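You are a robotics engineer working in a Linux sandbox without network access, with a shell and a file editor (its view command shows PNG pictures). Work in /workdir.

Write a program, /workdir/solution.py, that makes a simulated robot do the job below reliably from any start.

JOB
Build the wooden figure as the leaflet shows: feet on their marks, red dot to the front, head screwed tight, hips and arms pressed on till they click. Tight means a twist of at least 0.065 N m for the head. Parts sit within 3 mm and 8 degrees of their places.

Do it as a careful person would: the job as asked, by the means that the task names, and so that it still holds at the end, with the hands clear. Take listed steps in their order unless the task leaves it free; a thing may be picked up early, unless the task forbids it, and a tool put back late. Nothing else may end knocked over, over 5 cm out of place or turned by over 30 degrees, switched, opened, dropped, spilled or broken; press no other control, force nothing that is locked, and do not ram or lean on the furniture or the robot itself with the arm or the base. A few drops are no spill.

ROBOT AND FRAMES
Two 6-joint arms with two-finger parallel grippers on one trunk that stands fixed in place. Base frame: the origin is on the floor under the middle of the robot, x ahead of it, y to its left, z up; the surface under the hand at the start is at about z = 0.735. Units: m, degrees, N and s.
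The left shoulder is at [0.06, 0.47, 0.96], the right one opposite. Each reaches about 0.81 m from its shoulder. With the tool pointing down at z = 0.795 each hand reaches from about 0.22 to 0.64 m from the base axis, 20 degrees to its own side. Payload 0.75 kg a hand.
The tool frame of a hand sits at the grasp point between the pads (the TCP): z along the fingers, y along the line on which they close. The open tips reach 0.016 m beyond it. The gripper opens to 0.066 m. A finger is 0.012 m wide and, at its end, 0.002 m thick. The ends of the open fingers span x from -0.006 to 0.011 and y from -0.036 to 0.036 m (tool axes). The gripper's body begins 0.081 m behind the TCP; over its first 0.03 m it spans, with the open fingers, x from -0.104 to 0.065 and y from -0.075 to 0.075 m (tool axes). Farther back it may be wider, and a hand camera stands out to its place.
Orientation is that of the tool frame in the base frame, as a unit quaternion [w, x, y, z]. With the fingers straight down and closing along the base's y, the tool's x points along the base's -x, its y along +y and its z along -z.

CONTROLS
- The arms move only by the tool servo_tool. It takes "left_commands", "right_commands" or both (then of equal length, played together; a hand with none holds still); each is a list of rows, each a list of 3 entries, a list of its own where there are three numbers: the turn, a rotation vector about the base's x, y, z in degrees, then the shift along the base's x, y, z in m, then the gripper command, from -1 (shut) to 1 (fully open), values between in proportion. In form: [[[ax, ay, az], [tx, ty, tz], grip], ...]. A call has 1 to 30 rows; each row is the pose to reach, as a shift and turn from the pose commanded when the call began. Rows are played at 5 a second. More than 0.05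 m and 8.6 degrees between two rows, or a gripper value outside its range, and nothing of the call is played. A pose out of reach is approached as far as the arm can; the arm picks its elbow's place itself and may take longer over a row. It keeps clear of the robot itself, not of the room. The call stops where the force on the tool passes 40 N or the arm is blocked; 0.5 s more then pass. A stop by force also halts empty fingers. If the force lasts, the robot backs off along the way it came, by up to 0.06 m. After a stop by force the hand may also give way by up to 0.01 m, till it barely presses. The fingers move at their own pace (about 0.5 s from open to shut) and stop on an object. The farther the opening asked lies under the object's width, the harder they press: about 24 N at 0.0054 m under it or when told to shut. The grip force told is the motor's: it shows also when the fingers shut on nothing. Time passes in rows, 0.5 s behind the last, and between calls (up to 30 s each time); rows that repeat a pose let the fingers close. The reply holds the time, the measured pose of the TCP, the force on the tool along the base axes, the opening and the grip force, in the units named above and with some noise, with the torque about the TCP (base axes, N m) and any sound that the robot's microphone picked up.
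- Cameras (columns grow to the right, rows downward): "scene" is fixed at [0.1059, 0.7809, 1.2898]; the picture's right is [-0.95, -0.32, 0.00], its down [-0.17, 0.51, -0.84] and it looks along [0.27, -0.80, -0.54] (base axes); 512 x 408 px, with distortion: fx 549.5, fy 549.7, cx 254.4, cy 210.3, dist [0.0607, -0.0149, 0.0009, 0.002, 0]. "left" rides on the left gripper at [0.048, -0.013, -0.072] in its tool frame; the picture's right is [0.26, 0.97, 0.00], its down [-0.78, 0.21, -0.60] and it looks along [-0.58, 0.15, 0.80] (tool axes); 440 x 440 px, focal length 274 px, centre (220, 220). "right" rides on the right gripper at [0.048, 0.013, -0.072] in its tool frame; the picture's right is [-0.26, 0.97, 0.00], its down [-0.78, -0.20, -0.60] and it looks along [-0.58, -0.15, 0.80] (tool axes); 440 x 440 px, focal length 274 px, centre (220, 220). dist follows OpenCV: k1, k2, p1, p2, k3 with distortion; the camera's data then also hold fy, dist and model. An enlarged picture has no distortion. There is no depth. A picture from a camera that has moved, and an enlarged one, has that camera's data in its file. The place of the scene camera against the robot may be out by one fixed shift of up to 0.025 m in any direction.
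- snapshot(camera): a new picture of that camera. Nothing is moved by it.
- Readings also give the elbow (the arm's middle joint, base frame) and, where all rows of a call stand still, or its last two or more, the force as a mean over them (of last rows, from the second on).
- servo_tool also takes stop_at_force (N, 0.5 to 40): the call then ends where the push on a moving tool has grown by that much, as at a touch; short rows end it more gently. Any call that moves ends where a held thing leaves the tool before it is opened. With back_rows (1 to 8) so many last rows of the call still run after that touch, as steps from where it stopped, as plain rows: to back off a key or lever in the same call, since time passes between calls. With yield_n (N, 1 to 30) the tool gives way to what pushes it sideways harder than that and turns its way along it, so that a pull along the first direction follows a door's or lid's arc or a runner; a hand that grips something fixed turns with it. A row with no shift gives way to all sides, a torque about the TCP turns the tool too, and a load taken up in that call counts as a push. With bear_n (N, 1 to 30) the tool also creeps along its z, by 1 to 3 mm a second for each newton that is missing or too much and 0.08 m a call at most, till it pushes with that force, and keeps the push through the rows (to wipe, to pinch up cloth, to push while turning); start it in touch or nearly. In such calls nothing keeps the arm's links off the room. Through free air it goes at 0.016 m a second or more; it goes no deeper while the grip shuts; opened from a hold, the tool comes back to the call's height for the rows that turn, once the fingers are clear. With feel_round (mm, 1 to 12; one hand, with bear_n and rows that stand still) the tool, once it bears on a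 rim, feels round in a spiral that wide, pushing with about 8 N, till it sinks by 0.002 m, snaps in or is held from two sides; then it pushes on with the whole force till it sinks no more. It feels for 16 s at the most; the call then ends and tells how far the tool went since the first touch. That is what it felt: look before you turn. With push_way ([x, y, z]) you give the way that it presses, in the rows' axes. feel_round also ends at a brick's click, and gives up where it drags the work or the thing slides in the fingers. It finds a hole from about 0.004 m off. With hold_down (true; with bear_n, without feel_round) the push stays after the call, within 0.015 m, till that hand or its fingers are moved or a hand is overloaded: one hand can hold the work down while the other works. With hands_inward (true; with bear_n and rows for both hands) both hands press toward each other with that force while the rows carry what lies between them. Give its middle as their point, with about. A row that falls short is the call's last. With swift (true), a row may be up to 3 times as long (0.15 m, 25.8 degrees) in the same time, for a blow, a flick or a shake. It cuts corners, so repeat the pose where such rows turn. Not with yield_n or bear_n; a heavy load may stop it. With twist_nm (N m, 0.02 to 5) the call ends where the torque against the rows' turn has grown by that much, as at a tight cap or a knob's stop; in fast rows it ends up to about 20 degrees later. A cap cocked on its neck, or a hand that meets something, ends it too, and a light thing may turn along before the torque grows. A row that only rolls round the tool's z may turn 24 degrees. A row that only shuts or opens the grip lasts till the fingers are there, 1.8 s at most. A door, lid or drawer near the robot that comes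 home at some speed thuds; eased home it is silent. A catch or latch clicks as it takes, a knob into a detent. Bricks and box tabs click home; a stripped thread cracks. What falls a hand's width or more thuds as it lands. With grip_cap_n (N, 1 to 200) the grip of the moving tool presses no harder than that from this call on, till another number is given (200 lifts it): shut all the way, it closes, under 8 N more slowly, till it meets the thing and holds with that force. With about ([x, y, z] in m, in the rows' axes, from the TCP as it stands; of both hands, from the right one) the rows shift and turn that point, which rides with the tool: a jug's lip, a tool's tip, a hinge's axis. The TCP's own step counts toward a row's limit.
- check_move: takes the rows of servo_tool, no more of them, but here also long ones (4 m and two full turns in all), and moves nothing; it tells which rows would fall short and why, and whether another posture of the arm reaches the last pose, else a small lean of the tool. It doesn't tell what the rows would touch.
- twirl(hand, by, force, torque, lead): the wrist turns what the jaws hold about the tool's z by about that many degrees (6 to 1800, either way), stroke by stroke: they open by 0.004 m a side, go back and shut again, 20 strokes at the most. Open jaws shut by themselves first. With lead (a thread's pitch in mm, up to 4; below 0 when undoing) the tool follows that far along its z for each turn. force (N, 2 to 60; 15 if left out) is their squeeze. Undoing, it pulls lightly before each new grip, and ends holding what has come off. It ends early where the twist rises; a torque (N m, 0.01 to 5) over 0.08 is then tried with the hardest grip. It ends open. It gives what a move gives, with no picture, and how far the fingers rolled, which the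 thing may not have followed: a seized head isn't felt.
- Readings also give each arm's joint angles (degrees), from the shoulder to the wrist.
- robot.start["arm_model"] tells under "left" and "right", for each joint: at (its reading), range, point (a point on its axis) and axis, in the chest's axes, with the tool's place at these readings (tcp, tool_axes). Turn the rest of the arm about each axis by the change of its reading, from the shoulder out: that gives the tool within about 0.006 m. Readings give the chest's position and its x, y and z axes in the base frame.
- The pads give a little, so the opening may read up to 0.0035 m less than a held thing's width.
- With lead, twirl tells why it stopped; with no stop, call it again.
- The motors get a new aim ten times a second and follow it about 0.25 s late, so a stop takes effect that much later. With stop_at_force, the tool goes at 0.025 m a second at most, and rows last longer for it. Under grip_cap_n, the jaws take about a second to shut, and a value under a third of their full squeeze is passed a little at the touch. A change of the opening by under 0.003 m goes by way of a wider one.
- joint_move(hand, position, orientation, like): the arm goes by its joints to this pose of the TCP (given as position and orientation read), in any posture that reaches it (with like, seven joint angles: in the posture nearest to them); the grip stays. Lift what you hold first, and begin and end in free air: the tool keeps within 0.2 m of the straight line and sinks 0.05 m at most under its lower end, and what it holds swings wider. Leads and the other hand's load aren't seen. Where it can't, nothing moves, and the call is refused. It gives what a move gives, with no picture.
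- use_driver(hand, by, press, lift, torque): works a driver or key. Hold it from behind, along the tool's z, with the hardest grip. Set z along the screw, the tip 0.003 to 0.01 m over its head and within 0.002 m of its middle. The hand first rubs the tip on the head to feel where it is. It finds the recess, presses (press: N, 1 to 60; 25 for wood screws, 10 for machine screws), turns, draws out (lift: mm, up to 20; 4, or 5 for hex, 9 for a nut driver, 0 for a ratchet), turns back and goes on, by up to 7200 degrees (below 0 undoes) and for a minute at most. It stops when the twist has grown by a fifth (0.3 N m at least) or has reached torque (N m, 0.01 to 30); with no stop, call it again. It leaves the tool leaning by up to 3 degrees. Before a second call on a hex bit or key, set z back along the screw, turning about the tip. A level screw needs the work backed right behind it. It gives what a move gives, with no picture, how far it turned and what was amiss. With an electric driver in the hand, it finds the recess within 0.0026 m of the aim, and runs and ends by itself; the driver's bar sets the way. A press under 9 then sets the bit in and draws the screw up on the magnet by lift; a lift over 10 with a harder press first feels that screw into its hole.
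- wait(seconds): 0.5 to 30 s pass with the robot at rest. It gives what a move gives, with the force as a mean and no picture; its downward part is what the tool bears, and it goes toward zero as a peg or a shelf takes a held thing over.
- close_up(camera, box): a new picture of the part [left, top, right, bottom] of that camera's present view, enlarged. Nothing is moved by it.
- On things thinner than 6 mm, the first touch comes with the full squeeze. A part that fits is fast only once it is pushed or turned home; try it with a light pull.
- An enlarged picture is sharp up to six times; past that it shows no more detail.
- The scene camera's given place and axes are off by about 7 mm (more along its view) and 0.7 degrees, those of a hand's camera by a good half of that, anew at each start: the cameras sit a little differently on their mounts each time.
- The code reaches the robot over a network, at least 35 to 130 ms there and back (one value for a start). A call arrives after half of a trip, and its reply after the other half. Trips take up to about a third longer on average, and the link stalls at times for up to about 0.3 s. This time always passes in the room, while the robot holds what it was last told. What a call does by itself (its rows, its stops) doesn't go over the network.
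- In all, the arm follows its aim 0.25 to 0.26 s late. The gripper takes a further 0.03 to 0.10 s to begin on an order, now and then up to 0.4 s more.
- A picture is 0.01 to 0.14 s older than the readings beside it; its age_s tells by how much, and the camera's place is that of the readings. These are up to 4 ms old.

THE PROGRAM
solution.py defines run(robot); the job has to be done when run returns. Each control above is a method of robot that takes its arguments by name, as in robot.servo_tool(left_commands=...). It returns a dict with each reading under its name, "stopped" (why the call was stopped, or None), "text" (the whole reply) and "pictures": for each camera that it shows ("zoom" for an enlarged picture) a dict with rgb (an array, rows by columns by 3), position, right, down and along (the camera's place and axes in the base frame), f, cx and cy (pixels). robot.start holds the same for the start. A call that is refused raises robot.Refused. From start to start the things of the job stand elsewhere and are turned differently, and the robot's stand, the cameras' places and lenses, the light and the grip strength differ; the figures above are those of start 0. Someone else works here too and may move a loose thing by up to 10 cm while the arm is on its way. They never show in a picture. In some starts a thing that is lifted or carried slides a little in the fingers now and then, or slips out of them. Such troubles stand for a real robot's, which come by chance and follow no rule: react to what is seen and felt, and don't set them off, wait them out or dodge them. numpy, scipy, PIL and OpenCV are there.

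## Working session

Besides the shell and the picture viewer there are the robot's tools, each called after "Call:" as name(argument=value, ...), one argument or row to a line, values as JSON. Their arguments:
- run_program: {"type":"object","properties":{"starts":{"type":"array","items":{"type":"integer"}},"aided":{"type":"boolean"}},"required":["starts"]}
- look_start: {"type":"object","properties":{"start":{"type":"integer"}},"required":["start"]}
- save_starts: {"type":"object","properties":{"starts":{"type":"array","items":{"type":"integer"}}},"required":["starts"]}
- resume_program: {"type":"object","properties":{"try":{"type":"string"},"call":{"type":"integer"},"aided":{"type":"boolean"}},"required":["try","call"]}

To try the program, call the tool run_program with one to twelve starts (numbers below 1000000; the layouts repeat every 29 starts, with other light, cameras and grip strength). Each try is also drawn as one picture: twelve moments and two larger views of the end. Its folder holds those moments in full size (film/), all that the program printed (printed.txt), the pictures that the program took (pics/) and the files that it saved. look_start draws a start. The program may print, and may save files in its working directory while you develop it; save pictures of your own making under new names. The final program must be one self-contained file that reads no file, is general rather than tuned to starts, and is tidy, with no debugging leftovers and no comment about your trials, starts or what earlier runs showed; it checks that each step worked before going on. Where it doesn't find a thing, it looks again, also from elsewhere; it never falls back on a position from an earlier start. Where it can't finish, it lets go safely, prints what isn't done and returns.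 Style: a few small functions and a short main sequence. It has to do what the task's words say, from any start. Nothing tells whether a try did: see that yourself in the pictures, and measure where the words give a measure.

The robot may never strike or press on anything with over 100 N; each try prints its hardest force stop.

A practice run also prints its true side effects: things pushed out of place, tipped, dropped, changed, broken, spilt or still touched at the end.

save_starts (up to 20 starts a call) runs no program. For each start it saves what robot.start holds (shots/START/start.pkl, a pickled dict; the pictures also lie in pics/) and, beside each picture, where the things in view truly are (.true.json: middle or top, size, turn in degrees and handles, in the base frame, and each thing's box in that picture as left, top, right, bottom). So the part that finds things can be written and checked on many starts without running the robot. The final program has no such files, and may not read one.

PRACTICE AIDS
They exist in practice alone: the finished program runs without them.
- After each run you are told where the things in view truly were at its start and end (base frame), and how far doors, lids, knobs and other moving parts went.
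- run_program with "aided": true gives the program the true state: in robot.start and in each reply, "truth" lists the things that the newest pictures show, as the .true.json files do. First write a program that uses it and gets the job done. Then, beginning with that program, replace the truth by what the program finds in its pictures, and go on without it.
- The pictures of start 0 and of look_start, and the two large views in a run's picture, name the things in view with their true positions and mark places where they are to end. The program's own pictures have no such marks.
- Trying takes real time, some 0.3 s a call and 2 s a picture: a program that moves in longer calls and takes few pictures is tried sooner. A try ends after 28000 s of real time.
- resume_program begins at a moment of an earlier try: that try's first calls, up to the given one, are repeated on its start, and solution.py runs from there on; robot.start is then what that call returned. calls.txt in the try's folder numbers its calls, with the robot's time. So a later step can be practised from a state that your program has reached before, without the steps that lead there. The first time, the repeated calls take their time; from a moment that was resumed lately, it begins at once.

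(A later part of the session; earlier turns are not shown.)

```bash
cd /workdir && cat src/e_world.py
```

```text
# ---------------------------------------------------------------- the table top, and moving clear of it

def gripper_balls():
    """Balls (x, y, z, radius, side of the finger that carries it) which fill a shut gripper, in m."""
    balls = []
    for z, s in itertools.product((14.5, 11, 6, 0, -8, -18, -30, -45, -60), (1, -1)):
        t = (16 - z) / 42
        r = max(1.5, 1.2 + 7.3 * t)
        across = np.linspace(0.8 * r - 1.3 - 15.5 * t, 8.9 + 9.2 * t - 0.8 * r, 3)
        balls += [(x, s * (0.7 + 11.7 * t), z, r, s) for x in across]
    balls += [(x, y, -94, 14, 0) for x in (-18, 18) for y in np.linspace(-65, 65, 8)]
    balls += [(0, y, -112, 30, 0) for y in (-48, -20, 20, 48)]
    balls += [(x, 0, -119, 34, 0) for x in (-80, -50)] + [(50, y, -84, 19, 0) for y in (-13, 13)]
    balls += [(0, 0, z, 46, 0) for z in (-130, -165, -200)]
    return np.array(balls) * [0.001, 0.001, 0.001, 0.001, 1]


BALLS = gripper_balls()
BALL_SKIN = unit(ball(1)[::3])


def gripper_centres(tools, openings):
    return apply(tools, BALLS[:, :3] + np.multiply.outer(openings, np.outer(BALLS[:, 4], [0, 0.5, 0])))


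def arm_balls(hand, q, opening):
    """Centres and radii of balls that fill the gripper and the forearm at the joint angles q (n x 6)."""
    elbow, wrist, tool = (hand.stand @ T for T in links(hand.side, q + hand.offsets))
    forearm = np.linspace(wrist[:, :3, 3], elbow[:, :3, 3], 6, axis=1)[:, 1:]
    return np.concatenate([gripper_centres(tool, opening), forearm], 1), np.r_[BALLS[:, 3], [0.045] * 5]


class Thing:
    def __init__(self, name, pose):
        self.name, self.pose, self.shape = name, pose, SHAPES[name]

    @property
    def skin(self):
        return apply(self.pose, skin_of(self.shape))

    @property
    def middle(self):
        points = self.skin
        return (points.min(0) + points.max(0)) / 2


class Room:
    """What a hand has to keep clear of: points of things, the table and the robot's own stand."""

    def __init__(self, points):
        self.tree = cKDTree(np.vstack(points + [[0, 0, 0]]))

    def distance(self, points, limit=0.08, lift=0.0):
        near = np.minimum(self.tree.query(points, distance_upper_bound=limit)[0], limit)
        stand = norm(np.maximum(points[..., ::2] - STAND, 0), axis=-1)
        column = np.hypot(norm(abs(points[..., :2]) - [0.06, 0.47], axis=-1), np.maximum(points[..., 2] - 0.97, 0))
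        floor = points[..., 2] - TABLE
        return np.min([near, floor + lift * (floor > 0.0019), stand, column - 0.08], 0)

    def clearance(self, hand, q, opening, load=None, lift=0.0):
        """The least gap at each of the joint angles q; load holds points that ride on the tool."""
        centres, radii = arm_balls(hand, q, opening)
        small = radii < 0.0125
        gaps = [(self.distance(centres[:, small], 0.04, lift) - radii[small]).min(1),
                (self.distance(centres[:, ~small], 0.078) - radii[~small] - 0.003).min(1)]
        if load is not None:
            gaps.append(self.distance(apply(hand.tool_at(q), load), 0.03).min(1))
        return np.min(gaps, 0)


def arm_skin(hand, q, opening, margin=0.012):
    """Points all over an arm, and over what it holds, at one or more sets of joint angles."""
    q = np.reshape(q, (-1, 6))
    centres, radii = arm_balls(hand, q, opening)
    skins = [centres[:, :, None] + (radii[:, None, None] + margin) * BALL_SKIN]
    if hand.held:
        skins.append(apply(hand.tool_at(q), load_of(hand.held, hand.hold)))
    return thinned(np.vstack([skin.reshape(-1, 3) for skin in skins]), 0.008)


# A part, what it goes onto, its place in the figure (mm), and how far it slides down from the tip that it meets.
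Step = namedtuple("Step", "name support place slide")
STEPS = [Step("shin", "base", (13, 0, 0), 123.5), Step("shin", "base", (-13, 0, 0), 123.5),
         Step("thigh", "base", (13, 0, 56), 67.5), Step("thigh", "base", (-13, 0, 56), 67.5),
         Step("hips", "base", (0, 0, 112), 11.5), Step("waist", "hips", (0, 0, 140), 75),
         Step("chest", "hips", (0, 0, 154), 61), Step("neck", "hips", (0, 0, 196), 19),
         Step("head", "hips", (0, 0, 207), 8),
         Step("hanging arm", "chest", (36, 0, 188), 9.6), Step("waving arm", "chest", (-36, 0, 188), 9.6)]
SLIDING, CLICKING = ("thigh", "waist", "neck"), ("hips", "hanging arm", "waving arm")
ROUND = (*SLIDING, "head")
SLACK = np.array([0.006, 0.006, 0.035, 0.0004, 0.0004, 0.0004, 0.008, 0.008, 0.06, 0.0003, 0.0003, 0.0004])


def frames_of(base, slack):
    """The figure's frame as the base, the hips and the chest carry it, given the slack of the last two."""
    hips = base @ shift(0, 0, 0.118) @ twist(slack[:6]) @ shift(0, 0, -0.118)
    return {"base": base, "hips": hips, "chest": hips @ shift(0, 0, 0.175) @ twist(slack[6:]) @ shift(0, 0, -0.175)}


def ceiling():
    """Points above all that may be on the table, with the leaflet at its back."""
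    x, y = grid(np.arange(0.2, 0.8, 0.012), np.arange(-0.4, 0.6, 0.012))
    return np.c_[x, y, np.clip(0.88 + 1.6 * (x - 0.5) + 0.9 * np.maximum(-0.2 - y, 0), 0.88, 1.02)]


class World:
    """The base's pose, the steps that are done on it, the loose parts, and points of everything else."""

    def __init__(self):
        self.base, self.slack, self.done, self.loose = None, np.zeros(12), [], []
        self.fixed, self.ground, self.handled = ceiling(), None, None
        self.clicks = self.setbacks = self.reopened = 0

    @property
    def todo(self):
        return [step for step in STEPS if step not in self.done]

    def bodies(self, base, slack):
        """The (shape, pose) of the base and the parts on it; the neck has too much play to be traced."""
        frames = frames_of(base, slack)
        return [(SHAPES["base"], base)] + [
            ((BACKGROUND if step.name == "neck" else SHAPES)[step.name],
             frames.get(step.name, frames[step.support]) @ shift(*np.array(step.place) / 1000)) for step in self.done]

    @property
    def figure(self):
        if self.base is None:
            return []
        names = ["base"] + [step.name for step in self.done]
        return [Thing(name, pose) for name, (_, pose) in zip(names, self.bodies(self.base, self.slack))]

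    def built_shape(self):
        """The lumps of the parts on the base, in the base's frame."""
        return [Lump(apply(pose, lump.points) * 1000, lump.kind, lump.traced)
                for shape, pose in self.bodies(np.eye(4), self.slack)[1:] for lump in shape]

    def seat(self, step):
        """The pose that the step's part is to have: on its support, and square to the base."""
        seat = frames_of(self.base, self.slack)[step.support] @ shift(*np.array(step.place) / 1000)
        return seat @ spin(2, heading((inv(seat) @ self.base)[:, 0]))

    def tip(self, step):
        return apply(self.seat(step), UP * (step.slide - 8.6 * step.name.endswith("arm")) / 1000)

    def holds(self, name, pose):
        """Whether a part at this pose is on the rod, spine or peg where the next step wants it."""
        step = self.todo[0]
        if self.base is None or name != step.name:
            return False
        offset = apply(inv(self.seat(step)), pose[:3, 3])
        return norm(offset[:2]) < 0.004 and -0.006 < offset[2] < step.slide / 1000 - 0.002

    def finish(self, thing):
        """Notes that a loose part is in its place, which completes the next step."""
        self.loose.remove(thing)
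        self.done.append(self.todo[0])
        self.base, self.setbacks = settled(self.base), 0

    def reopen(self, step):
        """Takes a step as not yet done, and gives its part, which now counts as loose."""
        self.done.remove(step)
        self.loose.append(Thing(step.name, self.seat(step)))
        self.reopened += 1
        return self.loose[-1]

    def room(self, without=(), hand=None):
        """The obstacles but for some things; with a hand, its other hand is one of them."""
        points = [self.fixed] + [thing.skin for thing in self.figure + self.loose if thing not in without]
        return Room(points + ([arm_skin(hand.other, hand.other.q, hand.other.opening)] if hand else []))

    def background(self, without=()):
        return [(BACKGROUND[thing.name], thing.pose) for thing in self.figure + self.loose if thing not in without]


def level(base):
    """The base's pose as it stands flat on the table."""
    return shift(*base[:2, 3], DISC) @ spin(2, heading(base[:, 0]))


def perched(base):
    """Whether the base rests on something else than the table."""
    return base[2, 3] > DISC + 0.0035


def settled(base):
    return base if perched(base) else level(base)


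def load_of(thing, hold):
    """Sparse points of a thing in the frame of the tool that holds it."""
    return thinned(apply(hold, skin_of(thing.shape)), 0.007)


def home(hand):
    """A pose high up at the side, from which the camera overlooks the middle of the table."""
    return placed(tool_turn(78 * SIDE[hand.side], -3), [0.28, -0.36 * SIDE[hand.side], 1.08])


def detours(hand, q, straighter):
    """Joint angles of poses above, behind, inside and beside a pose, with the elbow at most so much straighter."""
    T = hand.tool_at(q)
    inward = unit((shoulder(hand.side) - T[:3, 3]) * [1, 1, 0])
    ways = [height * UP - back * T[:3, 2] + near * inward for height, back, near in [
        (0.05, 0, 0), (0.02, 0.05, 0), (0.11, 0, 0), (0, 0.12, 0), (0.08, 0.04, 0.04), (0.18, 0, 0.03), (0.24, 0, 0.08),
        (0.04, 0, 0.02), (0.09, 0, 0.06)]]
    found, room = hand.solve(placed(T, T[:3, 3] + np.vstack([ways, rings([(0.05, 0.05), (0.15, 0.08)], count=6)])))
    return list(found[(room > 0) & (found[:, 2] > min(q[2], rad(68)) - rad(straighter))])


def level_leg(hand, a, b):
    """Joint angles from a to b along a straight line of the tool; None if that stretches the arm too far."""
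    q = hand.straight(a, hand.tool_at(b), 0.01)
    return q if q is not None and q[:, 2].min() > min(a[2], b[2], rad(68)) - rad(8) else None


def route(hand, room, start, goal, opening, thing=None, hold=None):
    """The shortest of a few paths that keeps a margin, save near its ends, or None. The base is carried level."""
    load, level = load_of(thing, hold) if thing else None, thing and thing.name == "base"
    ends, rest = np.array([start, goal]), hand.solve(home(hand))[0]
    at_ends, places = room.clearance(hand, ends, opening, load), hand.tool_at(ends)[:, :3, 3]
    checked = {}

    def least_gap(q):
        away, gaps = norm(hand.tool_at(q)[:, None, :3, 3] - places, axis=2), room.clearance(hand, q, opening, load)
        return gaps[gaps <= (np.minimum(at_ends, 0.012) - 0.002 + 0.2 * away).min(1)].min(initial=1)

    def clear(a, b, margin):
        key = a.tobytes() + b.tobytes()
        if key not in checked:
            q = level_leg(hand, a, b) if level else hand.spaced([a, b], 0.014, 5)
            checked[key] = 0 if q is None else least_gap(q)
        return checked[key] > margin

    def choices(margin, straighter):
        yield [start, goal]
        first, last = ([q] + [d for d in detours(hand, q, straighter) if clear(q, d, margin)] for q in ends)
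        found = [[start, a, *middle, b, goal] for a in first for b in last
                 for middle in ([[]] if level else [[], [rest], [(a + b + rest) / 3]])]
        yield from sorted(found, key=lambda c: (abs(np.diff(c, axis=0)) * [3, 3, 2, 1, 1, 0.7]).max(1).sum())

    for margin, straighter in ((0.02, 4), (0.009, 4), (0.009, 90), (0.003, 4), (0.003, 90)):
        for corners in choices(margin, straighter):
            if all(clear(a, b, margin) for a, b in itertools.pairwise(corners)):
                legs = [level_leg(hand, a, b) for a, b in itertools.pairwise(corners)] if level else [corners[1:]]
                return hand.spaced(np.vstack([start, *legs]), 0.028, 6)


def travel(world, hand, goal, within=0.004, has_priority=True):
    """Takes a hand to a pose along a free path; the other hand makes way where it has to."""
    q, reach = hand.solve(goal)
    if reach < -rad(3):
        raise Trouble(f"a place is out of the {hand.side} hand's reach")
    if norm(gap(hand.tool, goal) * [0.05, 0.05, 0.05, 1, 1, 1]) < within:
        return
    path = route(hand, world.room([hand.held], hand), hand.q, q, hand.opening, hand.held, hand.hold)
    if path is None and has_priority and hand.other.grip > -1:
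        travel(world, hand.other, home(hand.other), 0.025, has_priority=False)
        path = route(hand, world.room([hand.held], hand), hand.q, q, hand.opening, hand.held, hand.hold)
    if path is None:
        raise Trouble(f"there is no free path for the {hand.side} hand")
    hand.play(path)
    if hand.settle(goal, within) > within + 0.008:
        raise Trouble(f"the {hand.side} hand did not get to its place")


def travel_home(world, hand):
    travel(world, hand, home(hand), 0.025)


def go_home(world, hands):
    """Takes the hands home, the higher one first; one that is hemmed in draws back for the next attempt."""
    for hand in sorted(hands, key=lambda hand: -hand.tool[2, 3]):
        try:
            travel_home(world, hand)
        except Trouble:
            hand.line(raised(backed(hand.tool, 0.03), 0.01), 0.006)
            raise


def set_opening(world, hand, width):
    """Sets the empty fingers to a width; where they could meet something in doing so, the hand goes home first."""
    if abs(hand.opening - width) > 0.002:
        openings = np.linspace(hand.opening, width, 4)
        if world.room().clearance(hand, np.tile(hand.q, (4, 1)), openings).min() < 0.004:
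            travel_home(world, hand)
        hand.open_to(width)
```

```bash
cd /workdir && sed -n 226,334p runs/034_start73/log.txt | sed -E 's/shi\([^)]*\) //g; s/thi\([^)]*\) //g' | cut -c1-250
```

```text
[763 1028s cpu141] lower -0.004 miss [-0.28  0.56 -0.01 -1.05 -0.98 -0.46]
[767 1032s cpu141] measure [0.82 0.8 ] miss [ 0.08  0.15 -0.49 -0.59 -0.22 -0.38] hips [0.04 0.06 0.04] chest [0. 0. 0.]
[767 1032s cpu141] check OK chest miss [ 0.08  0.15 -0.49 -0.59 -0.22 -0.38] TRUE base[0.381, 0.091] y-89.0 wai(0,0,147 y-102 t0) che(-0,-1,175 y0 t0) hip(0,0,164 y0 t0)
[767 1032s cpu141] CHECKPOINT step7 767
[767 1032s cpu142] best_of neck left score 2.96 at [ 0.35 -0.13  0.74] lean 30->30 goal [0.38 0.1  0.95]
[775 1050s cpu143] refind neck 0.0 [0. 0. 0. 0. 0. 0.]
[775 1050s cpu143] TROUBLE the neck is not where it was ['build', 'carry_out', 'fetch', 'pick', 'grasp'] TRUE base[0.381, 0.091] y-89.0 wai(0,0,147 y-102 t0) che(-0,-1,175 y0 t0) hip(0,0,164 y0 t0)
[775 1050s cpu143] CHECKPOINT clear 775
[778 1057s cpu143] find_base left [ 0.02 -0.14 -0.26  0.24  0.16 -0.13]
[782 1066s cpu144] find_base left [-0.05  0.2   0.21 -0.45  0.01 -0.02]
[786 1074s cpu144] find_base left [-0.13 -0.08  0.67 -0.15 -0.02 -0.05]
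[789 1077s cpu145] find_base left [ 0.31 -0.01  0.03 -0.05  0.24 -0.04]
[792 1081s cpu145] find_base left [-0.1   0.09  0.28 -0.06  0.14  0.38]
[796 1090s cpu145] find_base right [-0.06  0.05 -0.54 -0.75  0.8  -1.38]
[797 1090s cpu146] CHECKPOINT survey 797
[857 1202s cpu154] adopt spots 2 missing [] odd []
[857 1202s cpu157] CHECKPOINT step7 857
[857 1202s cpu157] best_of neck right score 2.58 at [ 0.43 -0.11  0.74] lean 30->30 goal [0.38 0.1  0.95]
[860 1213s cpu157] refind neck 0.71 [ 0.    0.   -0.12  0.42  0.35  0.04]
[862 1214s cpu157] refind neck 0.71 [ 0.    0.   -0.07  0.2   0.37  0.03]
[868 1222s cpu157] grasp neck width 12.9/14.0 hold err [ 0.23 -0.01  0.68  6.03  0.   -3.77] skew 0
[870 1223s cpu158] find_base left [-0.09 -0.16  0.35  0.52  0.38  0.66]
[877 1236s cpu158] measure [0.44 0.66] miss [ 1.22  1.59 -0.02 -1.56 -0.29 34.95] hips [-0.02  0.2   0.51] chest [-0.02  0.07  0.12]
[879 1236s cpu158] marks -87.7 -> -87.7 ([0.381, 0.091, 0.807], -89.0, 0)
[881 1236s cpu159] measure [0.95 0.7 ] miss [ 0.55  2.64 -0.01 -0.74 -0.37 35.19] hips [-0.01  0.06  0.39] chest [0.02 0.01 1.14]
[885 1239s cpu159] measure [0.34 0.52] miss [ 0.47 -0.61  0.   -0.7   1.19 22.55] hips [-0.05 -0.06 -0.2 ] chest [ 0.   -0.06 -0.53]
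[890 1243s cpu159] measure [0.84 0.85] miss [-0.34 -1.78 -0.01  5.69 -2.48 19.78] hips [-0.03 -0.11 -0.05] chest [ 0.03 -0.08 -0.04]
[891 1245s cpu159] probe 0 False sight 20
[893 1245s cpu159] measure [0.93 0.81] miss [-0.23 -2.33 -0.    6.25 -2.47 22.12] hips [-0.05 -0.08 -0.09] chest [ 0.04 -0.07 -0.11]
[899 1250s cpu159] measure [0.96 0.84] miss [-0.03 -0.34 -0.    0.17 -0.35 17.37] hips [-0.04 -0.08 -0.11] chest [ 0.04 -0.07 -0.25]
[899 1250s cpu159] probe 0 True sight 20
[899 1250s cpu159] engage miss [-0.03 -0.34 -0.    0.17 -0.35 17.37]
[900 1252s cpu159] lower 0.003 miss [ 0.21 -0.06 -0.13 -0.64  0.05  5.84]
[902 1252s cpu160] measure [0.93 0.69] miss [ 0.02 -0.35  0.   -0.69  0.03  5.94] hips [ 0.01  0.01 -0.09] chest [ 0.    0.03 -0.25]
[903 1253s cpu160] lower -0.004 miss [-0.02  0.04 -0.02 -0.11  0.04  0.62]
[907 1257s cpu160] measure [0.85 0.76] miss [-0.17 -0.16 -0.   -0.04  0.76  0.42] hips [ 0.03 -0.03 -2.6 ] chest [-0.01  0.   -7.63]
[907 1257s cpu160] check OK neck miss [-0.17 -0.16 -0.   -0.04  0.76  0.42] TRUE base[0.381, 0.091] y-89.0 wai(1,-0,147 y-108 t0) che(0,0,175 y-10 t0) nec(0,0,202 y147 t0) hip(0,0,164 y0 t0)
[907 1257s cpu160] CHECKPOINT step8 907
[907 1257s cpu161] best_of none of 0
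[907 1257s cpu163] best_of none of 0
[907 1257s cpu182] best_of head right score 3.71 at [ 0.51 -0.24  0.76] lean 20->20 goal [ 0.38 -0.01  0.73]
[912 1289s cpu182] refind head 0.62 [-0.04  0.02 -0.1   0.65  0.01  0.05]
[914 1291s cpu182] refind head 0.62 [-0.02  0.03 -0.04  0.51  0.35  0.12]
[918 1296s cpu182] grasp head width 24.0/25.7 hold err [ 0.08 -0.03 -0.21 -0.14  0.   -0.53] skew 0
[925 1307s cpu182] set_down at [ 0.38 -0.01  0.73] miss
[926 1307s cpu182] refind head 0.44 [ 0.02  0.    0.03 -1.53 -0.93 -0.24]
[926 1307s cpu185] best_of head left score 3.74 at [ 0.38 -0.01  0.75] lean 0->0 goal [0.38 0.1  0.96]
[934 1327s cpu186] refind head 0.69 [-0.    0.01 -0.22  0.34 -1.14 -0.13]
[937 1329s cpu186] refind head 0.74 [ 0.01 -0.    0.13  0.12 -0.1   0.05]
[940 1334s cpu186] grasp head width 23.7/25.7 hold err [-0.13 -0.32  0.2  -1.34  0.   -0.7 ] skew 0
[947 1338s cpu187] find_base right NOT FOUND
[953 1357s cpu188] measure [0.67 0.82] miss [-0.04  0.04 -0.   -0.3   1.34 26.89] hips [-0.01 -0.02 -2.25] chest [-0.01 -0.06 -7.52]
[955 1357s cpu188] marks -88.4 -> -88.0 ([0.381, 0.091, 0.807], -89.0, 0)
[957 1357s cpu189] measure [0.5  0.83] miss [ 0.51 -0.5  -0.   -0.1   1.44 26.66] hips [ 0.02 -0.01 -2.32] chest [ 0.04 -0.   -7.53]
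[960 1360s cpu189] measure [0.49 0.69] miss [ 0.14 -0.73 -0.    0.52  1.03 13.97] hips [ 0.09 -0.   -2.48] chest [ 0.05  0.04 -8.08]
[965 1364s cpu189] measure [0.51 0.75] miss [ 0.4   0.81 -0.   -0.28  0.15  4.72] hips [ 0.08 -0.03 -2.49] chest [-0.   -0.08 -8.04]
[965 1364s cpu189] probe 0 True sight 125
[965 1364s cpu189] engage miss [ 0.4   0.81 -0.   -0.28  0.15  4.72]
[975 1386s cpu190] roll 304 q6 160 z 0.9937 M [-0.17, 0.04, -0.01]
[979 1399s cpu190] roll 310 q6 160 z 0.9919 M [0.19, 0.2, 0.01]
[983 1410s cpu190] roll 310 q6 160 z 0.9905 M [-0.01, 0.09, 0.02]
[988 1423s cpu190] roll 310 q6 160 z 0.9941 M [0.34, 0.13, 0.03]
[993 1436s cpu190] roll 310 q6 160 z 0.9939 M [0.08, 0.19, 0.03]
[998 1448s cpu190] roll 310 q6 160 z 0.9932 M [-0.16, -0.07, 0.01]
[1004 1462s cpu190] roll 310 q6 159 z 0.9934 M [0.13, 0.12, 0.09]
[1010 1473s cpu190]     servo_tool {'twist_nm': 0.125} stopped in row 3 (left hand): the torque grew by the amount asked; the commanded pose is now the measured one stopped in row 3 (left hand): the torque grew by the amount asked; the commanded pose
[1010 1473s cpu190] roll 310 q6 -110 z 0.9913 M [0.25, 0.1, -0.1]
[1015 1480s cpu190]     servo_tool {'twist_nm': 0.125} stopped in row 4 (left hand): the torque grew by the amount asked; the commanded pose is now the measured one stopped in row 4 (left hand): the torque grew by the amount asked; the commanded pose
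[1015 1480s cpu190] roll 40 q6 -139 z 0.9912 M [-0.26, 0.04, -0.11]
[1023 1494s cpu191] measure [0.64 0.63] miss [ 0.4  -4.47 -0.09  0.78 -0.19 -0.09] hips [ 0.06  0.06 -2.92] chest [ 0.01  0.14 -7.34]
[1023 1494s cpu191] check OK head miss [ 0.4  -4.47 -0.09  0.78 -0.19 -0.09] TRUE base[0.385, 0.085] y-92.0 wai(1,0,147 y-106 t0) che(0,0,175 y-8 t0) nec(-0,1,202 y148 t0) hip(0,0,164 y0 t0) hea(0,0,224 y-167 t0)
[1023 1494s cpu191] CHECKPOINT step9 1023
[1023 1494s cpu192] best_of hanging arm left score 3.28 at [0.39 0.28 0.74] lean -10->81 goal [0.39 0.13 0.94]
[1029 1513s cpu192] refind hanging arm 0.57 [-0.    0.   -0.23 -0.75 -1.07  0.02]
[1031 1515s cpu192] refind hanging arm 0.66 [-0.    0.    0.15 -0.42 -1.03 -0.01]
[1035 1520s cpu192] grasp hanging arm width 9.6/11.8 hold err [ 0.06 -0.15 -0.01 -0.35  0.   -0.83] skew 0
[1038 1523s cpu193] find_base right [-0.82  0.19 -3.07 -0.31 -5.29  1.51]
[1044 1539s cpu193] measure [0.65 0.59] miss [-0.55  0.46  1.14 -1.43 -0.18 24.96] hips [-0.01  0.01 -2.26] chest [-0.03  0.05 -5.56]
[1046 1539s cpu193] marks -88.7 -> -88.7 ([0.385, 0.085, 0.807], -92.0, 0)
[1049 1539s cpu194] measure [0.75 0.67] miss [-0.47  0.2   3.09 -1.91 -1.46 24.56] hips [-0.02  0.03 -2.22] chest [-0.03  0.01 -5.15]
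[1053 1542s cpu194] measure [0.77 0.66] miss [-0.46 -0.16  1.02  0.41 -0.38 15.73] hips [ 0.    0.06 -2.19] chest [-0.03  0.   -5.31]
[1058 1545s cpu194] measure [0.79 0.72] miss [-0.14  0.69 -0.7   0.11  0.84  7.98] hips [-0.11  0.16 -2.89] chest [ 0.02  0.11 -6.73]
[1058 1545s cpu194] probe 0 True sight -160
[1058 1545s cpu194] engage miss [-0.14  0.69 -0.7   0.11  0.84  7.98]
[1059 1547s cpu194] lower 0.003 miss [-0.28  1.22 -0.42 -0.47  0.27  7.09]
[1062 1547s cpu195] measure [0.74 0.75] miss [-0.23  0.89  0.55 -1.38 -0.41  7.07] hips [-0.08  0.17 -2.73] chest [ 0.    0.16 -6.61]
[1064 1550s cpu195]     servo_tool {} None heard: snap
[1070 1554s cpu195] measure [0.81 0.71] miss [ 0.44 -1.05 -1.15 -1.6  -0.74  0.76] hips [-0.13  0.06 -1.87] chest [-0.    0.11 -5.65]
[1070 1554s cpu195] check OK hanging arm miss [ 0.44 -1.05 -1.15 -1.6  -0.74  0.76] TRUE base[0.386, 0.086] y-90.0 wai(1,1,147 y-107 t0) che(1,0,175 y-8 t0) nec(0,1,202 y148 t0) hip(0,0,164 y0 t0) hea(0,0,224 y-167 t0) han(48,-5,144 y-1 t0)
[1070 1554s cpu195] CHECKPOINT step10 1070
[1070 1554s cpu196] best_of waving arm right score 3.87 at [ 0.43 -0.19  0.74] lean 16->79 goal [0.38 0.06 0.94]
[1076 1570s cpu196] refind waving arm 0.78 [-0.02  0.01 -0.27 -0.25  1.54  0.05]
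[1079 1572s cpu196] refind waving arm 0.73 [ 0.    0.   -0.13  0.01 -0.35 -0.06]
[1085 1580s cpu196] grasp waving arm width 10.6/13.8 hold err [ 0.36  0.01 -0.07 -0.85  0.   -0.83] skew 0
[1088 1583s cpu196] find_base left [ 0.1  -0.15  1.37  1.1   1.28  0.85]
[1096 1597s cpu197] measure [0.62 0.8 ] miss [ 0.18  0.5   1.06 -1.75  1.73 25.3 ] hips [ 0.14  0.18 -1.52] chest [ 0.1   0.22 -5.38]
[1098 1597s cpu197] marks -89.5 -> -89.2 ([0.386, 0.086, 0.807], -90.0, 0)
[1101 1597s cpu198] measure [0.67 0.75] miss [ 0.03  0.87  1.2  -1.59  1.55 25.28] hips [ 0.04  0.06 -1.94] chest [ 0.08  0.22 -5.9 ]
[1105 1600s cpu198] measure [0.63 0.77] miss [-0.35  0.47  0.73 -0.24  0.16 14.23] hips [ 0.06  0.03 -1.95] chest [ 0.07  0.14 -5.91]
[1110 1603s cpu198] measure [0.49 0.7 ] miss [ 0.22 -0.82  0.6   0.88  1.31  3.08] hips [ 0.06  0.09 -1.95] chest [ 0.08  0.13 -5.24]
[1110 1603s cpu198] probe 0 True sight 48
[1110 1603s cpu198] engage miss [ 0.22 -0.82  0.6   0.88  1.31  3.08]
[1111 1605s cpu198] lower 0.003 miss [ 0.02 -0.15  0.05  0.99  0.77  2.01]
[1114 1605s cpu199] measure [0.62 0.72] miss [ 0.01 -0.5  -0.64  0.58  0.86  5.98] hips [ 0.01 -0.02 -1.71] chest [ 0.08  0.15 -5.73]
[1115 1607s cpu199]     servo_tool {} None heard: snap
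[1121 1611s cpu199] measure [0.62 0.65] miss [-0.3   0.31  0.5   0.08  0.63 -0.03] hips [ 0.03  0.01 -2.03] chest [ 0.11  0.04 -4.72]
[1121 1611s cpu199] check OK waving arm miss [-0.3   0.31  0.5   0.08  0.63 -0.03] TRUE base[0.386, 0.086] y-90.0 wai(0,0,147 y-106 t0) che(0,0,175 y-8 t0) nec(0,1,202 y149 t0) hip(0,0,164 y1 t0) hea(0,0,224 y-167 t0) han(48,-5,144 y-1 t0) wav(-70,4,
[1121 1611s cpu199] CHECKPOINT clear 1121
[1124 1624s cpu200] END base[0.386, 0.086] y-90.0 wai(0,0,147 y-106 t0) che(0,0,175 y-8 t0) nec(0,1,202 y149 t0) hip(0,0,164 y1 t0) hea(0,0,224 y-167 t0) han(48,-5,144 y-1 t0) wav(-70,4,210 y0 t0)
```

```bash
cd /workdir && cat src/g_xidentify.py | sed -n 150,260p; cat src/h_plan.py
```

```text
            trial(flipped(guess, axis))
        trial(guess)
    for _ in range(10 * (max(found.values()) > 0.15)):
        thing = max(found, key=found.get)
        trial(pivoted(thing, twist(np.r_[RANDOM.normal(0, 0.011 / np.ptp(thing.skin, axis=0).max(), 3), 0, 0, 0])))
    best = max(found, key=found.get)
    if best.name == "shin":
        best, found = Thing("shin", best.pose @ spin(2, toe_turn(views, best))), {}
        trial(best)
    for down, bonus in [(-best.pose[2, :3], 0.08)] + [(-UP, 0.12)] * (best.name in REVERSIBLE):
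        thing = rested(best, down)
        found[thing] = refine(world, views, thing, [1e-5, 1e-5, 0.1, 0.004, 0.004, 1e-6], reaches[2:]) + bonus
    thing, score = max(found.items(), key=lambda item: item[1])
    score -= 0.12 * (thing.name.endswith("arm") and abs(thing.pose[2, 1]) < 0.8)
    if thing.name == "chest":
        evidence = dot_balance(views, thing)
        return thing if evidence > 0 else flipped(thing, 2), score * (abs(evidence) > 0.6)
    return flipped(thing, 0) if thing.name in REVERSIBLE and thing.pose[2, 2] < 0 else thing, score


def close_views(views, spot):
    """One picture from each of the places that show a spot best."""
    views = [view for view in views if view.sees(spot + 0.01 * UP)]
    views.sort(key=lambda view: norm(view.pixels(spot + 0.025 * UP) - view.size / 2))
    return [view for k, view in enumerate(views) if all(norm(view.camera - v.camera) > 0.01 for v in views[:k])][:6]


def missing_parts(world):
    names = [step.name for step in world.todo]
    for thing in world.loose:
        names.remove(thing.name)
    return names


def adopt_parts(world, views, spots):
    """Adds to the loose parts those missing ones that the pictures show at the spots."""
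    names = sorted(set(missing_parts(world)))
    found = []
    for spot in spots:
        shown = close_views(views, spot)
        for attempt in range(3 * (len(shown) > 1)):
            found.append(identify(world, shown, spot, names))
            if not 0.25 < found[-1][1] < 0.72 - 0.06 * attempt:
                break
    for thing, score in sorted(found, key=lambda f: -f[1]):
        apart = all(np.median(cKDTree(other.skin).query(thing.skin)[0]) > 0.006 for other in world.loose)
        if score > (0.38 if thing.name == "chest" else 0.5) and apart and thing.name in missing_parts(world):
            world.loose.append(thing)


def fence_off(world, spots, height):
    """Takes whatever rests at the spots as an obstacle of that height."""
    world.fixed = np.vstack([world.fixed] + [spots + z * UP for z in np.arange(0, height, 0.01)])


def survey(world, hands):
    """Finds the things on the table and, as far as they can be seen, the parts that are not yet on the figure."""
    wide, close = [], []
    for attempt in range(4):
        if attempt != 1:
            go_home(world, hands)
            world.fixed = ceiling()
            area = plane((0.2, -0.32), (0.67, 0.43), 0.04, TABLE).reshape(-1, 3)
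            wide += [hand.look() for hand, _ in visit(world, covering_views(world, hands, area, 6 if attempt else 11))]
        map_table(world, wide)
        world.loose = [thing for thing in world.loose if attempt or explained(wide, thing) >= 0]
        spots = wooden_spots(world, wide)
        fence_off(world, spots, 0.11)
        needed = len(spots) and missing_parts(world)
        for hand, points in visit(world, covering_views(world, hands, spots + 0.025 * UP, 12) if needed else []):
            wide.append(hand.look())
            close += [hand.look(point, 0.06) for point in points]
        adopt_parts(world, close, spots)
        if not missing_parts(world):
            return map_table(world, wide)
    map_table(world, wide)
    fence_off(world, wooden_spots(world, wide), 0.03)


def inspect(world, hands):
    """Finds the figure anew, and the next step's part too if that is already on it."""
    step, sightings, views = world.todo[0], [], []
    untouched = [thing for thing in world.loose if thing is not world.handled and thing.name != step.name]
    world.fixed, world.loose = ceiling(), untouched
    afar = next(filter(None, (find_base(world, hand, world.base[:3, 3]) for hand in hands)), None)
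    world.base = settled((afar or search_base(world, hands)[1])[0])
    world.loose = untouched + [Thing(step.name, world.seat(step))]
    points = np.array([world.base[:3, 3], world.loose[-1].middle])
    for hand, _ in visit(world, covering_views(world, hands, points, 5)):
        sightings += [found[0] for found in [find_base(world, hand, points[0])] if found]
        views.append(hand.look(points[1], 0.075))
    if sightings:
        world.base = settled(min(sightings, key=lambda a: sum(norm(a - b) for b in sightings)))
    world.loose, seated = untouched, Thing(step.name, world.seat(step))
    angles = [toe_turn(views, seated, world.figure + untouched)] if step.name == "shin" else [0]
    turns = spin(2, rad([0, 90, 180, 270]) if step.name == "chest" else angles)
    heights = (0.002, 0.041) if step.name == "chest" else (0.002,)
    spread, reaches = [0.01, 0.01, 0.2, 0.001, 0.001, 0.004], [0.005, 0.003, 0.002, 0.001, 0.0007]
    options = [Thing(step.name, raised(seated.pose @ turn, height)) for height in heights for turn in turns]
    found = {thing: refine(world, views, thing, spread, reaches) for thing in options}
    thing = max(found, key=lambda thing: found[thing] + 0.05 * (step.name == "chest") * dot_balance(views, thing))
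    if found[thing] > 0.4 and explained(views, thing) > 0:
        world.loose.append(thing)
        if step.name in SLIDING and norm(gap(world.seat(step), thing.pose)[3:]) < 0.003:
            world.finish(thing)


# ---------------------------------------------------------------- choosing grasps and viewpoints

ALL_ROUND = np.arange(0, 360, 15)

# Where the fingers meet a part (mm), the frame in which they point down at no lean, their azimuths in it, the width
# between them, how far their tips reach past that place, a penalty (from 1 on, the grip only serves on the table),
# and how far they may lean. Leaning fingers let the base's two rods twist out of them, but not a single rod.
Grip = namedtuple("Grip", "place frame azimuths width depths penalty lean", defaults=[180])


def limb_grips(*rows):
    """Grips across the limbs of a flat arm, from the rows (x, z, slope of the limb, width, penalty)."""
    return [Grip((x, 0, z), spin(1, rad(slope)) @ spin(0, rad(roll)), (0, 180), width, (4, 2.5), penalty)
            for x, z, slope, width, penalty in rows for roll in (80, 90, 100)]


def girth_grip(z, width, depths, penalty=0):
    return Grip((0, 0, z), np.eye(4), ALL_ROUND, width, depths, penalty)


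def end_grip(length):
    return Grip((0, 0, length / 2), spin(0, np.pi / 2), (0, 180), length, (3.5,), 1.4)


GRIPS = {
    "shin": [girth_grip(45, 17.1, (9, 5)), girth_grip(27, 14, (4,), 1), end_grip(56)],
    "thigh": [girth_grip(39, 21.3, (10, 6)), girth_grip(16, 17, (4,), 1), end_grip(56)],
    "hips": [Grip((0, 0, 41), np.eye(4), (0, 90, 180, 270), 4.9, (8, 5), 0),
             Grip((0, 0, 9), np.eye(4), (0, 180), 30.4, (5,), 0.6), Grip((0, 0, 9), np.eye(4), (90, 270), 50, (6,), 1),
             Grip((0, 0, 72), np.eye(4), (0, 90, 180, 270), 4.9, (4,), 1)],
    "waist": [girth_grip(7.5, 24, (4.5, 2.5)), end_grip(14)],
    "chest": [Grip((0, 0, 31), np.eye(4), (0, 180), 29.2, (11,), 0),
              Grip((0, 0, 11), np.eye(4), (90, 270), 38.5, (5,), 0.8),
              *(Grip((0, 0, 21), spin(0, rad(face)), (0, 180), 42, (6,), 1) for face in (-90, 90))],
    "neck": [girth_grip(6.3, 14, (3.5,)), end_grip(11)],
    "head": [girth_grip(19.5, 25.7, (11, 6)), end_grip(34)],
    "hanging arm": limb_grips((16.9, -29.5, 72.3, 12, 0), (13, -17, 72.3, 13.8, 1), (22.7, -54, 81.6, 11.8, 0.7)),
    "waving arm": limb_grips((-15.5, 1.3, 4.6, 13.8, 0), (-31, 2.6, 4.6, 12.2, 0.7), (-51.2, 13.1, 53, 11.8, 1)),
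    "base": [Grip((0, 0, z), np.eye(4), (90, 270), 29.6, (9,), 0, 30) for z in (40, 70, 100)]
            + [Grip((x, 0, z), np.eye(4), ALL_ROUND[::2], 3.6, (10,), 0.5, 70) for x in (13, -13) for z in (70, 100)],
    "steady": [Grip((0, 0, 9), np.eye(4), (0, 180), 30.4, (12,), 0),
               Grip((0, 0, 9), np.eye(4), (90, 270), 50, (9,), 0.3)],
}
SPARE, APPROACH = 0.01, 0.035

# Tool poses in a part's frame, as the hand comes to it and as the shut fingers have squared it.
Grasp = namedtuple("Grasp", "tool held width penalty")


@cache
def grasps_of(name, purpose=None):
    """The grasps at which the gripper is clear of a part."""
    found, tree = [], cKDTree(skin_of(SHAPES[name]))
    skews = [spin(axis, rad(a)) for axis in (0, 2) for a in (-20, 20)] * ((purpose or name) in ("hips", "chest"))
    for grip in GRIPS[purpose or name]:
        azimuth, lean = grid(grip.azimuths, np.arange(-grip.lean, min(grip.lean + 1, 180), 10))
        square = shift(*np.array(grip.place) / 1000) @ grip.frame @ tool_turn(azimuth, lean)
        variants = [(square, np.eye(4), depth, grip.penalty + 0.25 * k) for k, depth in enumerate(grip.depths)]
        variants += [(square[lean % 20 == 10], skew, grip.depths[-1], 1.3) for skew in skews]
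        for turns, skew, depth, penalty in variants:
            offset = shift(0 if name == "head" else -0.0033, 0, (depth - 16) / 1000)
            centres = gripper_centres(turns @ skew @ offset, grip.width / 1000 + 0.003)
            clear = (tree.query(centres, distance_upper_bound=0.047)[0] > BALLS[:, 3]).all(1)
            found += [(T @ skew @ offset, T @ offset, grip.width / 1000, penalty) for T in turns[clear]]
    return Grasp(*map(np.array, zip(*found)))


def merit(hand, room, paths, openings, heavy=False):
    """How good each path of tool poses (n x k) is for reach and clearance; -inf where it will not do.

    The straighter the arm, the larger the force that its friction feigns, above all under a heavy load.
    """
    keys = np.c_[np.rint(paths[:, 0, :3].reshape(len(paths), -1) * 3000), np.rint(openings * 1e4)] + 0.0
    _, first, back = np.unique(keys, axis=0, return_index=True, return_inverse=True)
    q, reach = hand.solve(paths[first])
    reach, gaps, openings = reach.min(1), np.full(len(first), 0.03), openings[first]
    gaps[WRIST * -paths[first, 0, 2, 2] + paths[first, 0, 2, 3] < TABLE + 0.046] = 0
    for k, opening in itertools.product(range(q.shape[1]), np.unique(openings)):
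        alive = (reach > rad(2)) & (gaps > 0.0004) & (openings == opening)
        if alive.any():
            gaps[alive] = np.minimum(gaps[alive], room.clearance(hand, q[alive, k], opening, lift=0.004))
    score = np.minimum(reach / rad(18), 1) + 1.5 * np.sqrt(np.clip(gaps / 0.008, 0, 1))
    score -= (4 if heavy else 0.2) * (1 / np.sin(np.clip(q[..., 2].min(1) - KINK, 0.2, np.pi / 2)) - 1)
    return np.where((reach > rad(2)) & (gaps > 0.0004), score, -np.inf)[back.ravel()]


def lean_of(T):
    """The tool's lean in degrees, counted positive where the hand camera is on the lower side."""
    return deg(np.arccos(np.clip(-T[..., 2, 2], -1, 1))) * np.where(T[..., 2, 0] < 0.1, 1, -1)


Plan = namedtuple("Plan", "score hand thing grasp held width goal drop then", defaults=[None])


def pick_merit(world, hand, thing, grasps):
    tools = thing.pose @ grasps.tool
    paths = np.stack([tools, backed(tools, 0.015), backed(tools, APPROACH), raised(tools, 0.03)], 1)
    score = merit(hand, world.room(), paths, grasps.width + SPARE, thing.name == "base")
    return score - grasps.penalty - 0.4 * (lean_of(tools) / 45) ** 2


def place_merit(world, hand, thing, tools, widths, drop):
    """Merit of lowering a part by the drop to these tool poses, letting go and drawing back."""
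    low, above = raised(tools, 0.001), [raised(tools, height) for height in (drop / 2, drop + 0.003, drop + 0.016)]
    paths = np.stack([low, backed(low, 0.02), backed(low, 0.045), *above], 1)
    return merit(hand, world.room([thing]), paths, widths + 0.006, thing.name == "base")


def plans_for(world, hands, thing, goals, step=None, handed=False):
    """Ways to take a part, from its place or the other hand, to goal poses on the table or figure, best first."""
    grasps, plans, screwed = grasps_of(thing.name), [], step is not None and step.name == "head"
    drop = step.slide / 1000 if step else 0.006
    for hand in hands:
        picks = -grasps.penalty if handed else pick_merit(world, hand, thing, grasps)
        usable = (picks > -np.inf) & (grasps.penalty < (1 if step else 2))
        g, k = (a.ravel() for a in np.meshgrid(np.arange(len(goals)), np.flatnonzero(usable)))
        tools = goals[g] @ grasps.held[k]
        fits = abs(lean_of(tools)) < (2 if screwed else 120)
        g, k, tools = g[fits], k[fits], tools[fits]
        if len(k):
            score = picks[k] + place_merit(world, hand, thing, tools, grasps.width[k], drop)
            score -= 0.5 * np.minimum(abs(lean_of(tools) - 28) / 45, 1.5) ** 2
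            score -= 0.1 * screwed * hand.solve(tools)[0][:, 5]
            order = np.argsort(-score)
            best = set(order[:20 if handed else 6]) | set(order[np.unique(g[order], return_index=True)[1]])
            plans += [Plan(score[n], hand, thing, *(field[k[n]] for field in grasps[:3]), goals[g[n]], drop)
                      for n in best if score[n] > -np.inf]
    return sorted(plans, key=lambda plan: -plan.score)


def least_gaps(centres, other_centres, radii):
    distances = norm(centres[..., None, :] - other_centres[..., None, :, :], axis=-1)
    return (distances - radii[:, None] - radii).min((-2, -1))


def meeting(world, giving, taking):
    """The giver's plan, ending at the best place in free air that suits the grasps of both hands."""
    poses = placed(np.eye(4), RANDOM.uniform((0.24, -0.15, 0.82), (0.5, 0.15, 1.1), (6000, 3)))
    poses[:, :3, :3] = Rotation.random(len(poses), RANDOM).as_matrix()
    reach = np.minimum(*(plan.hand.solve(poses @ plan.held)[1] for plan in (giving, taking)))
    poses = poses[np.argsort(poses[:, 2, 3] - np.minimum(reach, 0.3) * 3)[:80]]
    room, score, arms = world.room([giving.thing]), giving.score + taking.score - 5 * (poses[:, 2, 3] - 0.82), []
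    for plan in (giving, taking):
        tools, openings = poses @ plan.held, np.full(len(poses), plan.width + SPARE)
        score += merit(plan.hand, room, np.stack([tools, backed(tools, 0.045)], 1), openings)
        centres, radii = arm_balls(plan.hand, plan.hand.solve(tools)[0], 0)
        arms.append(centres[:, radii > 0.0125])
    score[least_gaps(*arms, radii[radii > 0.0125]) < 0.02] = -np.inf
    score[room.distance(apply(poses, load_of(giving.thing, np.eye(4)))).min(1) < 0.035] = -np.inf
    return giving._replace(score=score.max(), goal=poses[score.argmax()], then=taking)


def handover_plans(world, hands, thing, goals, step):
    """Ways for one hand to hold a part up, so that the other can take it with a grasp that serves for the step."""
    grasps, plans = grasps_of(thing.name), []
    for hand in hands:
        picks = pick_merit(world, hand, thing, grasps)
        usable = np.argsort(-picks)[:min((picks > -np.inf).sum(), 150)]
        for taking in plans_for(world, [hand.other] * (len(usable) > 0), thing, goals, step, handed=True)[:20]:
            gaps = np.minimum(*(least_gaps(gripper_centres(grasps.held[usable], grasps.width[usable] + spare),
                                           gripper_centres(taking.held, taking.width + SPARE - spare), BALLS[:, 3])
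                                for spare in (0, SPARE)))
            score = np.where(gaps > 0.003, picks[usable] + np.minimum(gaps, 0.015) / 0.005, -np.inf)
            giving = Plan(score.max(), hand, thing, *(field[usable[score.argmax()]] for field in grasps[:3]), None, 0)
            plans.append(meeting(world, giving, taking) if giving.score > -np.inf else giving)
    return [plan for plan in plans if plan.score > -np.inf]


def passable(world, plan):
    """Whether the hand has free paths to the part, and with the part to above its goal."""
    hand, thing, start = plan.hand, plan.thing, plan.thing.pose @ plan.grasp
    stops = home(hand), backed(start, APPROACH), raised(start, 0.03), raised(plan.goal @ plan.held, plan.drop + 0.016)
    q = hand.solve(np.array(stops))[0]
    if route(hand, world.room(), *q[:2], plan.width + SPARE) is None:
        return False
    return (world.holds(thing.name, thing.pose)
            or route(hand, world.room([thing]), *q[2:], plan.width, thing, inv(plan.held)) is not None)


def best_of(world, plans):
    """The best passable plan, or after setbacks one of the better ones; None if there is none."""
    plans = sorted(plans, key=lambda plan: 0.3 * world.setbacks * RANDOM.random() - plan.score)
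    return next((plan for plan in plans[:25] if passable(world, plan)), None)


def free_spots(world, without, radius, worth):
    """Places on the bare table with that much room around them, ranked by the room and by worth(places)."""
    spots, points = MAP[::2, ::2].reshape(-1, 3), world.room(without).tree.data
    edge = ndimage.distance_transform_edt(world.ground == TABLE)[::2, ::2].ravel() * CELL
    low, tall = (cKDTree(points[points[:, 2] > TABLE + height, :2]).query(spots[:, :2])[0] for height in (-0.01, 0.12))
    spare = np.min([low, edge, spots[:, 0] - STAND[0]], 0) - radius
    score, chosen = np.minimum(spare, 0.04) + 0.5 * np.minimum(tall - radius, 0.13) + worth(spots), []
    for k in np.argsort(-np.where(spare > 0.005, score, -9))[:(spare > 0.005).sum()]:
        if len(chosen) < 14 and all(norm(spots[k] - spot) > 0.035 for spot in chosen):
            chosen.append(spots[k])
    return chosen


def reaches_to(places):
    """The level distances of places from the nearer and from the farther shoulder."""
    return np.sort([norm((places - shoulder(side))[..., :2], axis=-1) for side in SIDE], 0)


def parking(world, places):
    """How well both hands can get at parts that rest at these places, and how safe these are from the table's edge."""
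    sides = ConvexHull(MAP[np.isfinite(world.ground), :2]).equations
    brink = -(places[:, :2] @ sides[:, :2].T + sides[:, 2]).max(1)
    return np.minimum(places[:, 0], 0.27) - 0.5 * np.maximum(reaches_to(places)[1], 0.56) + 3 * np.minimum(brink, 0.06)


def resting_poses(world, thing):
    """Sets of poses at free spots, turned every way, in which a part stands upright or lies as it did."""
    rests = [] if thing.name.endswith("arm") else [np.eye(4)]
    if thing.pose[2, 2] < 0.45:
        rests.append(placed(thing.pose, np.zeros(3)))
    sets, turns = [], spin(2, rad(ALL_ROUND[::2]))
    for rest in rests:
        points = apply(rest, skin_of(thing.shape))
        middle = np.r_[(points.min(0) + points.max(0))[:2] / 2, points[:, 2].min()]
        spots = free_spots(world, [thing], norm((points - middle)[:, :2], axis=1).max(), partial(parking, world))
        sets += [(k, shift(*spot) @ turns @ shift(*-middle) @ rest) for k, spot in enumerate(spots)]
    return [poses for _, poses in sorted(sets, key=lambda item: item[0])]


def standing_plans(world, hands, thing):
    """Ways to take a part and to stand it upright, or lay an arm flat, at its own place."""
    upright = shift(*thing.middle[:2], TABLE) @ spin(2, rad(ALL_ROUND[::3]))
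    return plans_for(world, hands, thing, thing.pose[None] if thing.name.endswith("arm") else upright)


def relay_plans(world, hands, thing, onward):
    """Ways to put a part elsewhere on the table, scored also by the plans that onward(part) then finds."""
    found, pose = [], thing.pose
    for count, goals in enumerate(resting_poses(world, thing)):
        scores = {}
        for plan in plans_for(world, hands, thing, goals):
            key = 0 if thing.name in ROUND and goals[0, 2, 2] > 0.99 else plan.goal.tobytes()
            if key not in scores:
                thing.pose = plan.goal
                scores[key], thing.pose = max((after.score for after in onward(thing)), default=-np.inf), pose
            found += [plan._replace(score=min(plan.score, scores[key]))] * int(scores[key] > -np.inf)
        if any(plan.score > 4 - 0.25 * count for plan in found):
            break
    return found


def handiness(places, fronts=(-1, 0)):
    """How well both hands can work on a figure that stands at these places and faces these ways; 0 at best."""
    near, far = reaches_to(places)
    askew = np.arccos(np.clip(-np.asarray(fronts)[..., 0], -1, 1))
    flaws = (near - 0.505) / 0.01, (far - 0.6) / 0.06, (0.3 - places[..., 0]) / 0.05, askew / rad(35) - 0.2
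    return -sum(np.maximum(flaw, 0) for flaw in flaws)


def in_the_way(things, places):
    """For each thing, whether it would be in the way of the base at each of the places."""
    return np.array([cKDTree(thing.skin[:, :2]).query(places[..., :2])[0] < 0.071 for thing in things])


def standing_of(base, facing=True):
    """How handy the base is where it stands; low if it is not flat on the table."""
    return handiness(base.pose[:3, 3], base.pose[:2, 1] if facing else (-1, 0)) - 6 * perched(base.pose)


def base_site(world, base):
    """The handiest place for the base with few parts in the way; its present place if that is nearly as good."""
    def worth(places):
        crowd = in_the_way([thing for thing in world.loose if thing is not base], places).sum(0)
        return handiness(places) - 0.5 * crowd - 2 * norm((places - base.pose[:3, 3])[..., :2], axis=-1)

    spots = free_spots(world, world.loose, 0.062, lambda places: 0.1 * worth(places))
    return spots[0] if spots and worth(spots[0]) > standing_of(base, False) + 0.6 else base.pose[:3, 3]


def base_plans(world, hands, base, site):
    """Ways to bring the base to the site and to turn it to face the robot, or at least more nearly so."""
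    goals = shift(*site[:2], DISC) @ spin(2, rad(90 + np.array([0, -15, 15, -45, 45, -90, 90, -135, 135, 180])))
    gains = handiness(goals[:, :3, 3], goals[:, :2, 1]) - standing_of(base)
    return [plan._replace(score=plan.score + 1.5 * handiness(site, plan.goal[:2, 1]))
            for plan in plans_for(world, hands, base, goals[gains > 0.4])]


def observer_post(world, hand, tools, point, shunned):
    """A pose from which the other hand sees the point from the side while this hand passes these poses.

    Where it can, it keeps away from the shunned directions.
    """
    observer = hand.other
    azimuth, lean, roll, distance, dip = grid(ALL_ROUND, (5, 20, 35, 50), (-35, 0, 35), (0.17, 0.22, 0.29), (4, 20))
    poses = observer.aimed(point, tool_turn(azimuth, lean, roll), distance, dip)
    q, reach = observer.solve(poses)
    sight = unit((poses @ observer.mount)[:, :3, 3] - point)
    own = unit(((tools[0] @ hand.mount)[:3, 3] - point) * [1, 1, 0])
    score = (2 * np.minimum(abs(sight @ np.cross(own, UP)), 0.9) - 2.5 * abs(sight[:, 2] - 0.2) - 3 * distance
             + 0.4 * np.minimum(reach / rad(15), 1) - abs(roll) / 300 - 0.05 * abs(q - observer.q).max(1))
    score -= sum(3 * soft((unit(sight[:, :2]) @ unit(way[:2]) - 0.75) / 0.3) for way in shunned)
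    worker = hand.solve(tools)[0]
    things = [thing.skin for thing in world.figure + world.loose if thing is not hand.held]
    room = Room([world.fixed, arm_skin(hand, worker, 0.04)] + things)
    blinds = Room([arm_skin(hand, worker[0], hand.opening, 0)] + things)
    order = np.argsort(-np.where(reach > rad(4), score, -99))[:(reach > rad(4)).sum()]
    for batch in np.array_split(order, len(order) // 60 + 1):
        rays = point + sight[batch, None] * np.linspace(0.03, 0.15, 21)[:, None]
        good = (room.clearance(observer, q[batch], observer.opening) > 0.014) & (blinds.distance(rays).min(1) > 0.006)
        for k in batch[good][:3]:
            if route(observer, world.room([hand.held], observer), observer.q, q[k], observer.opening) is not None:
                return poses[k]
    raise Trouble("there is no place to watch from")
```

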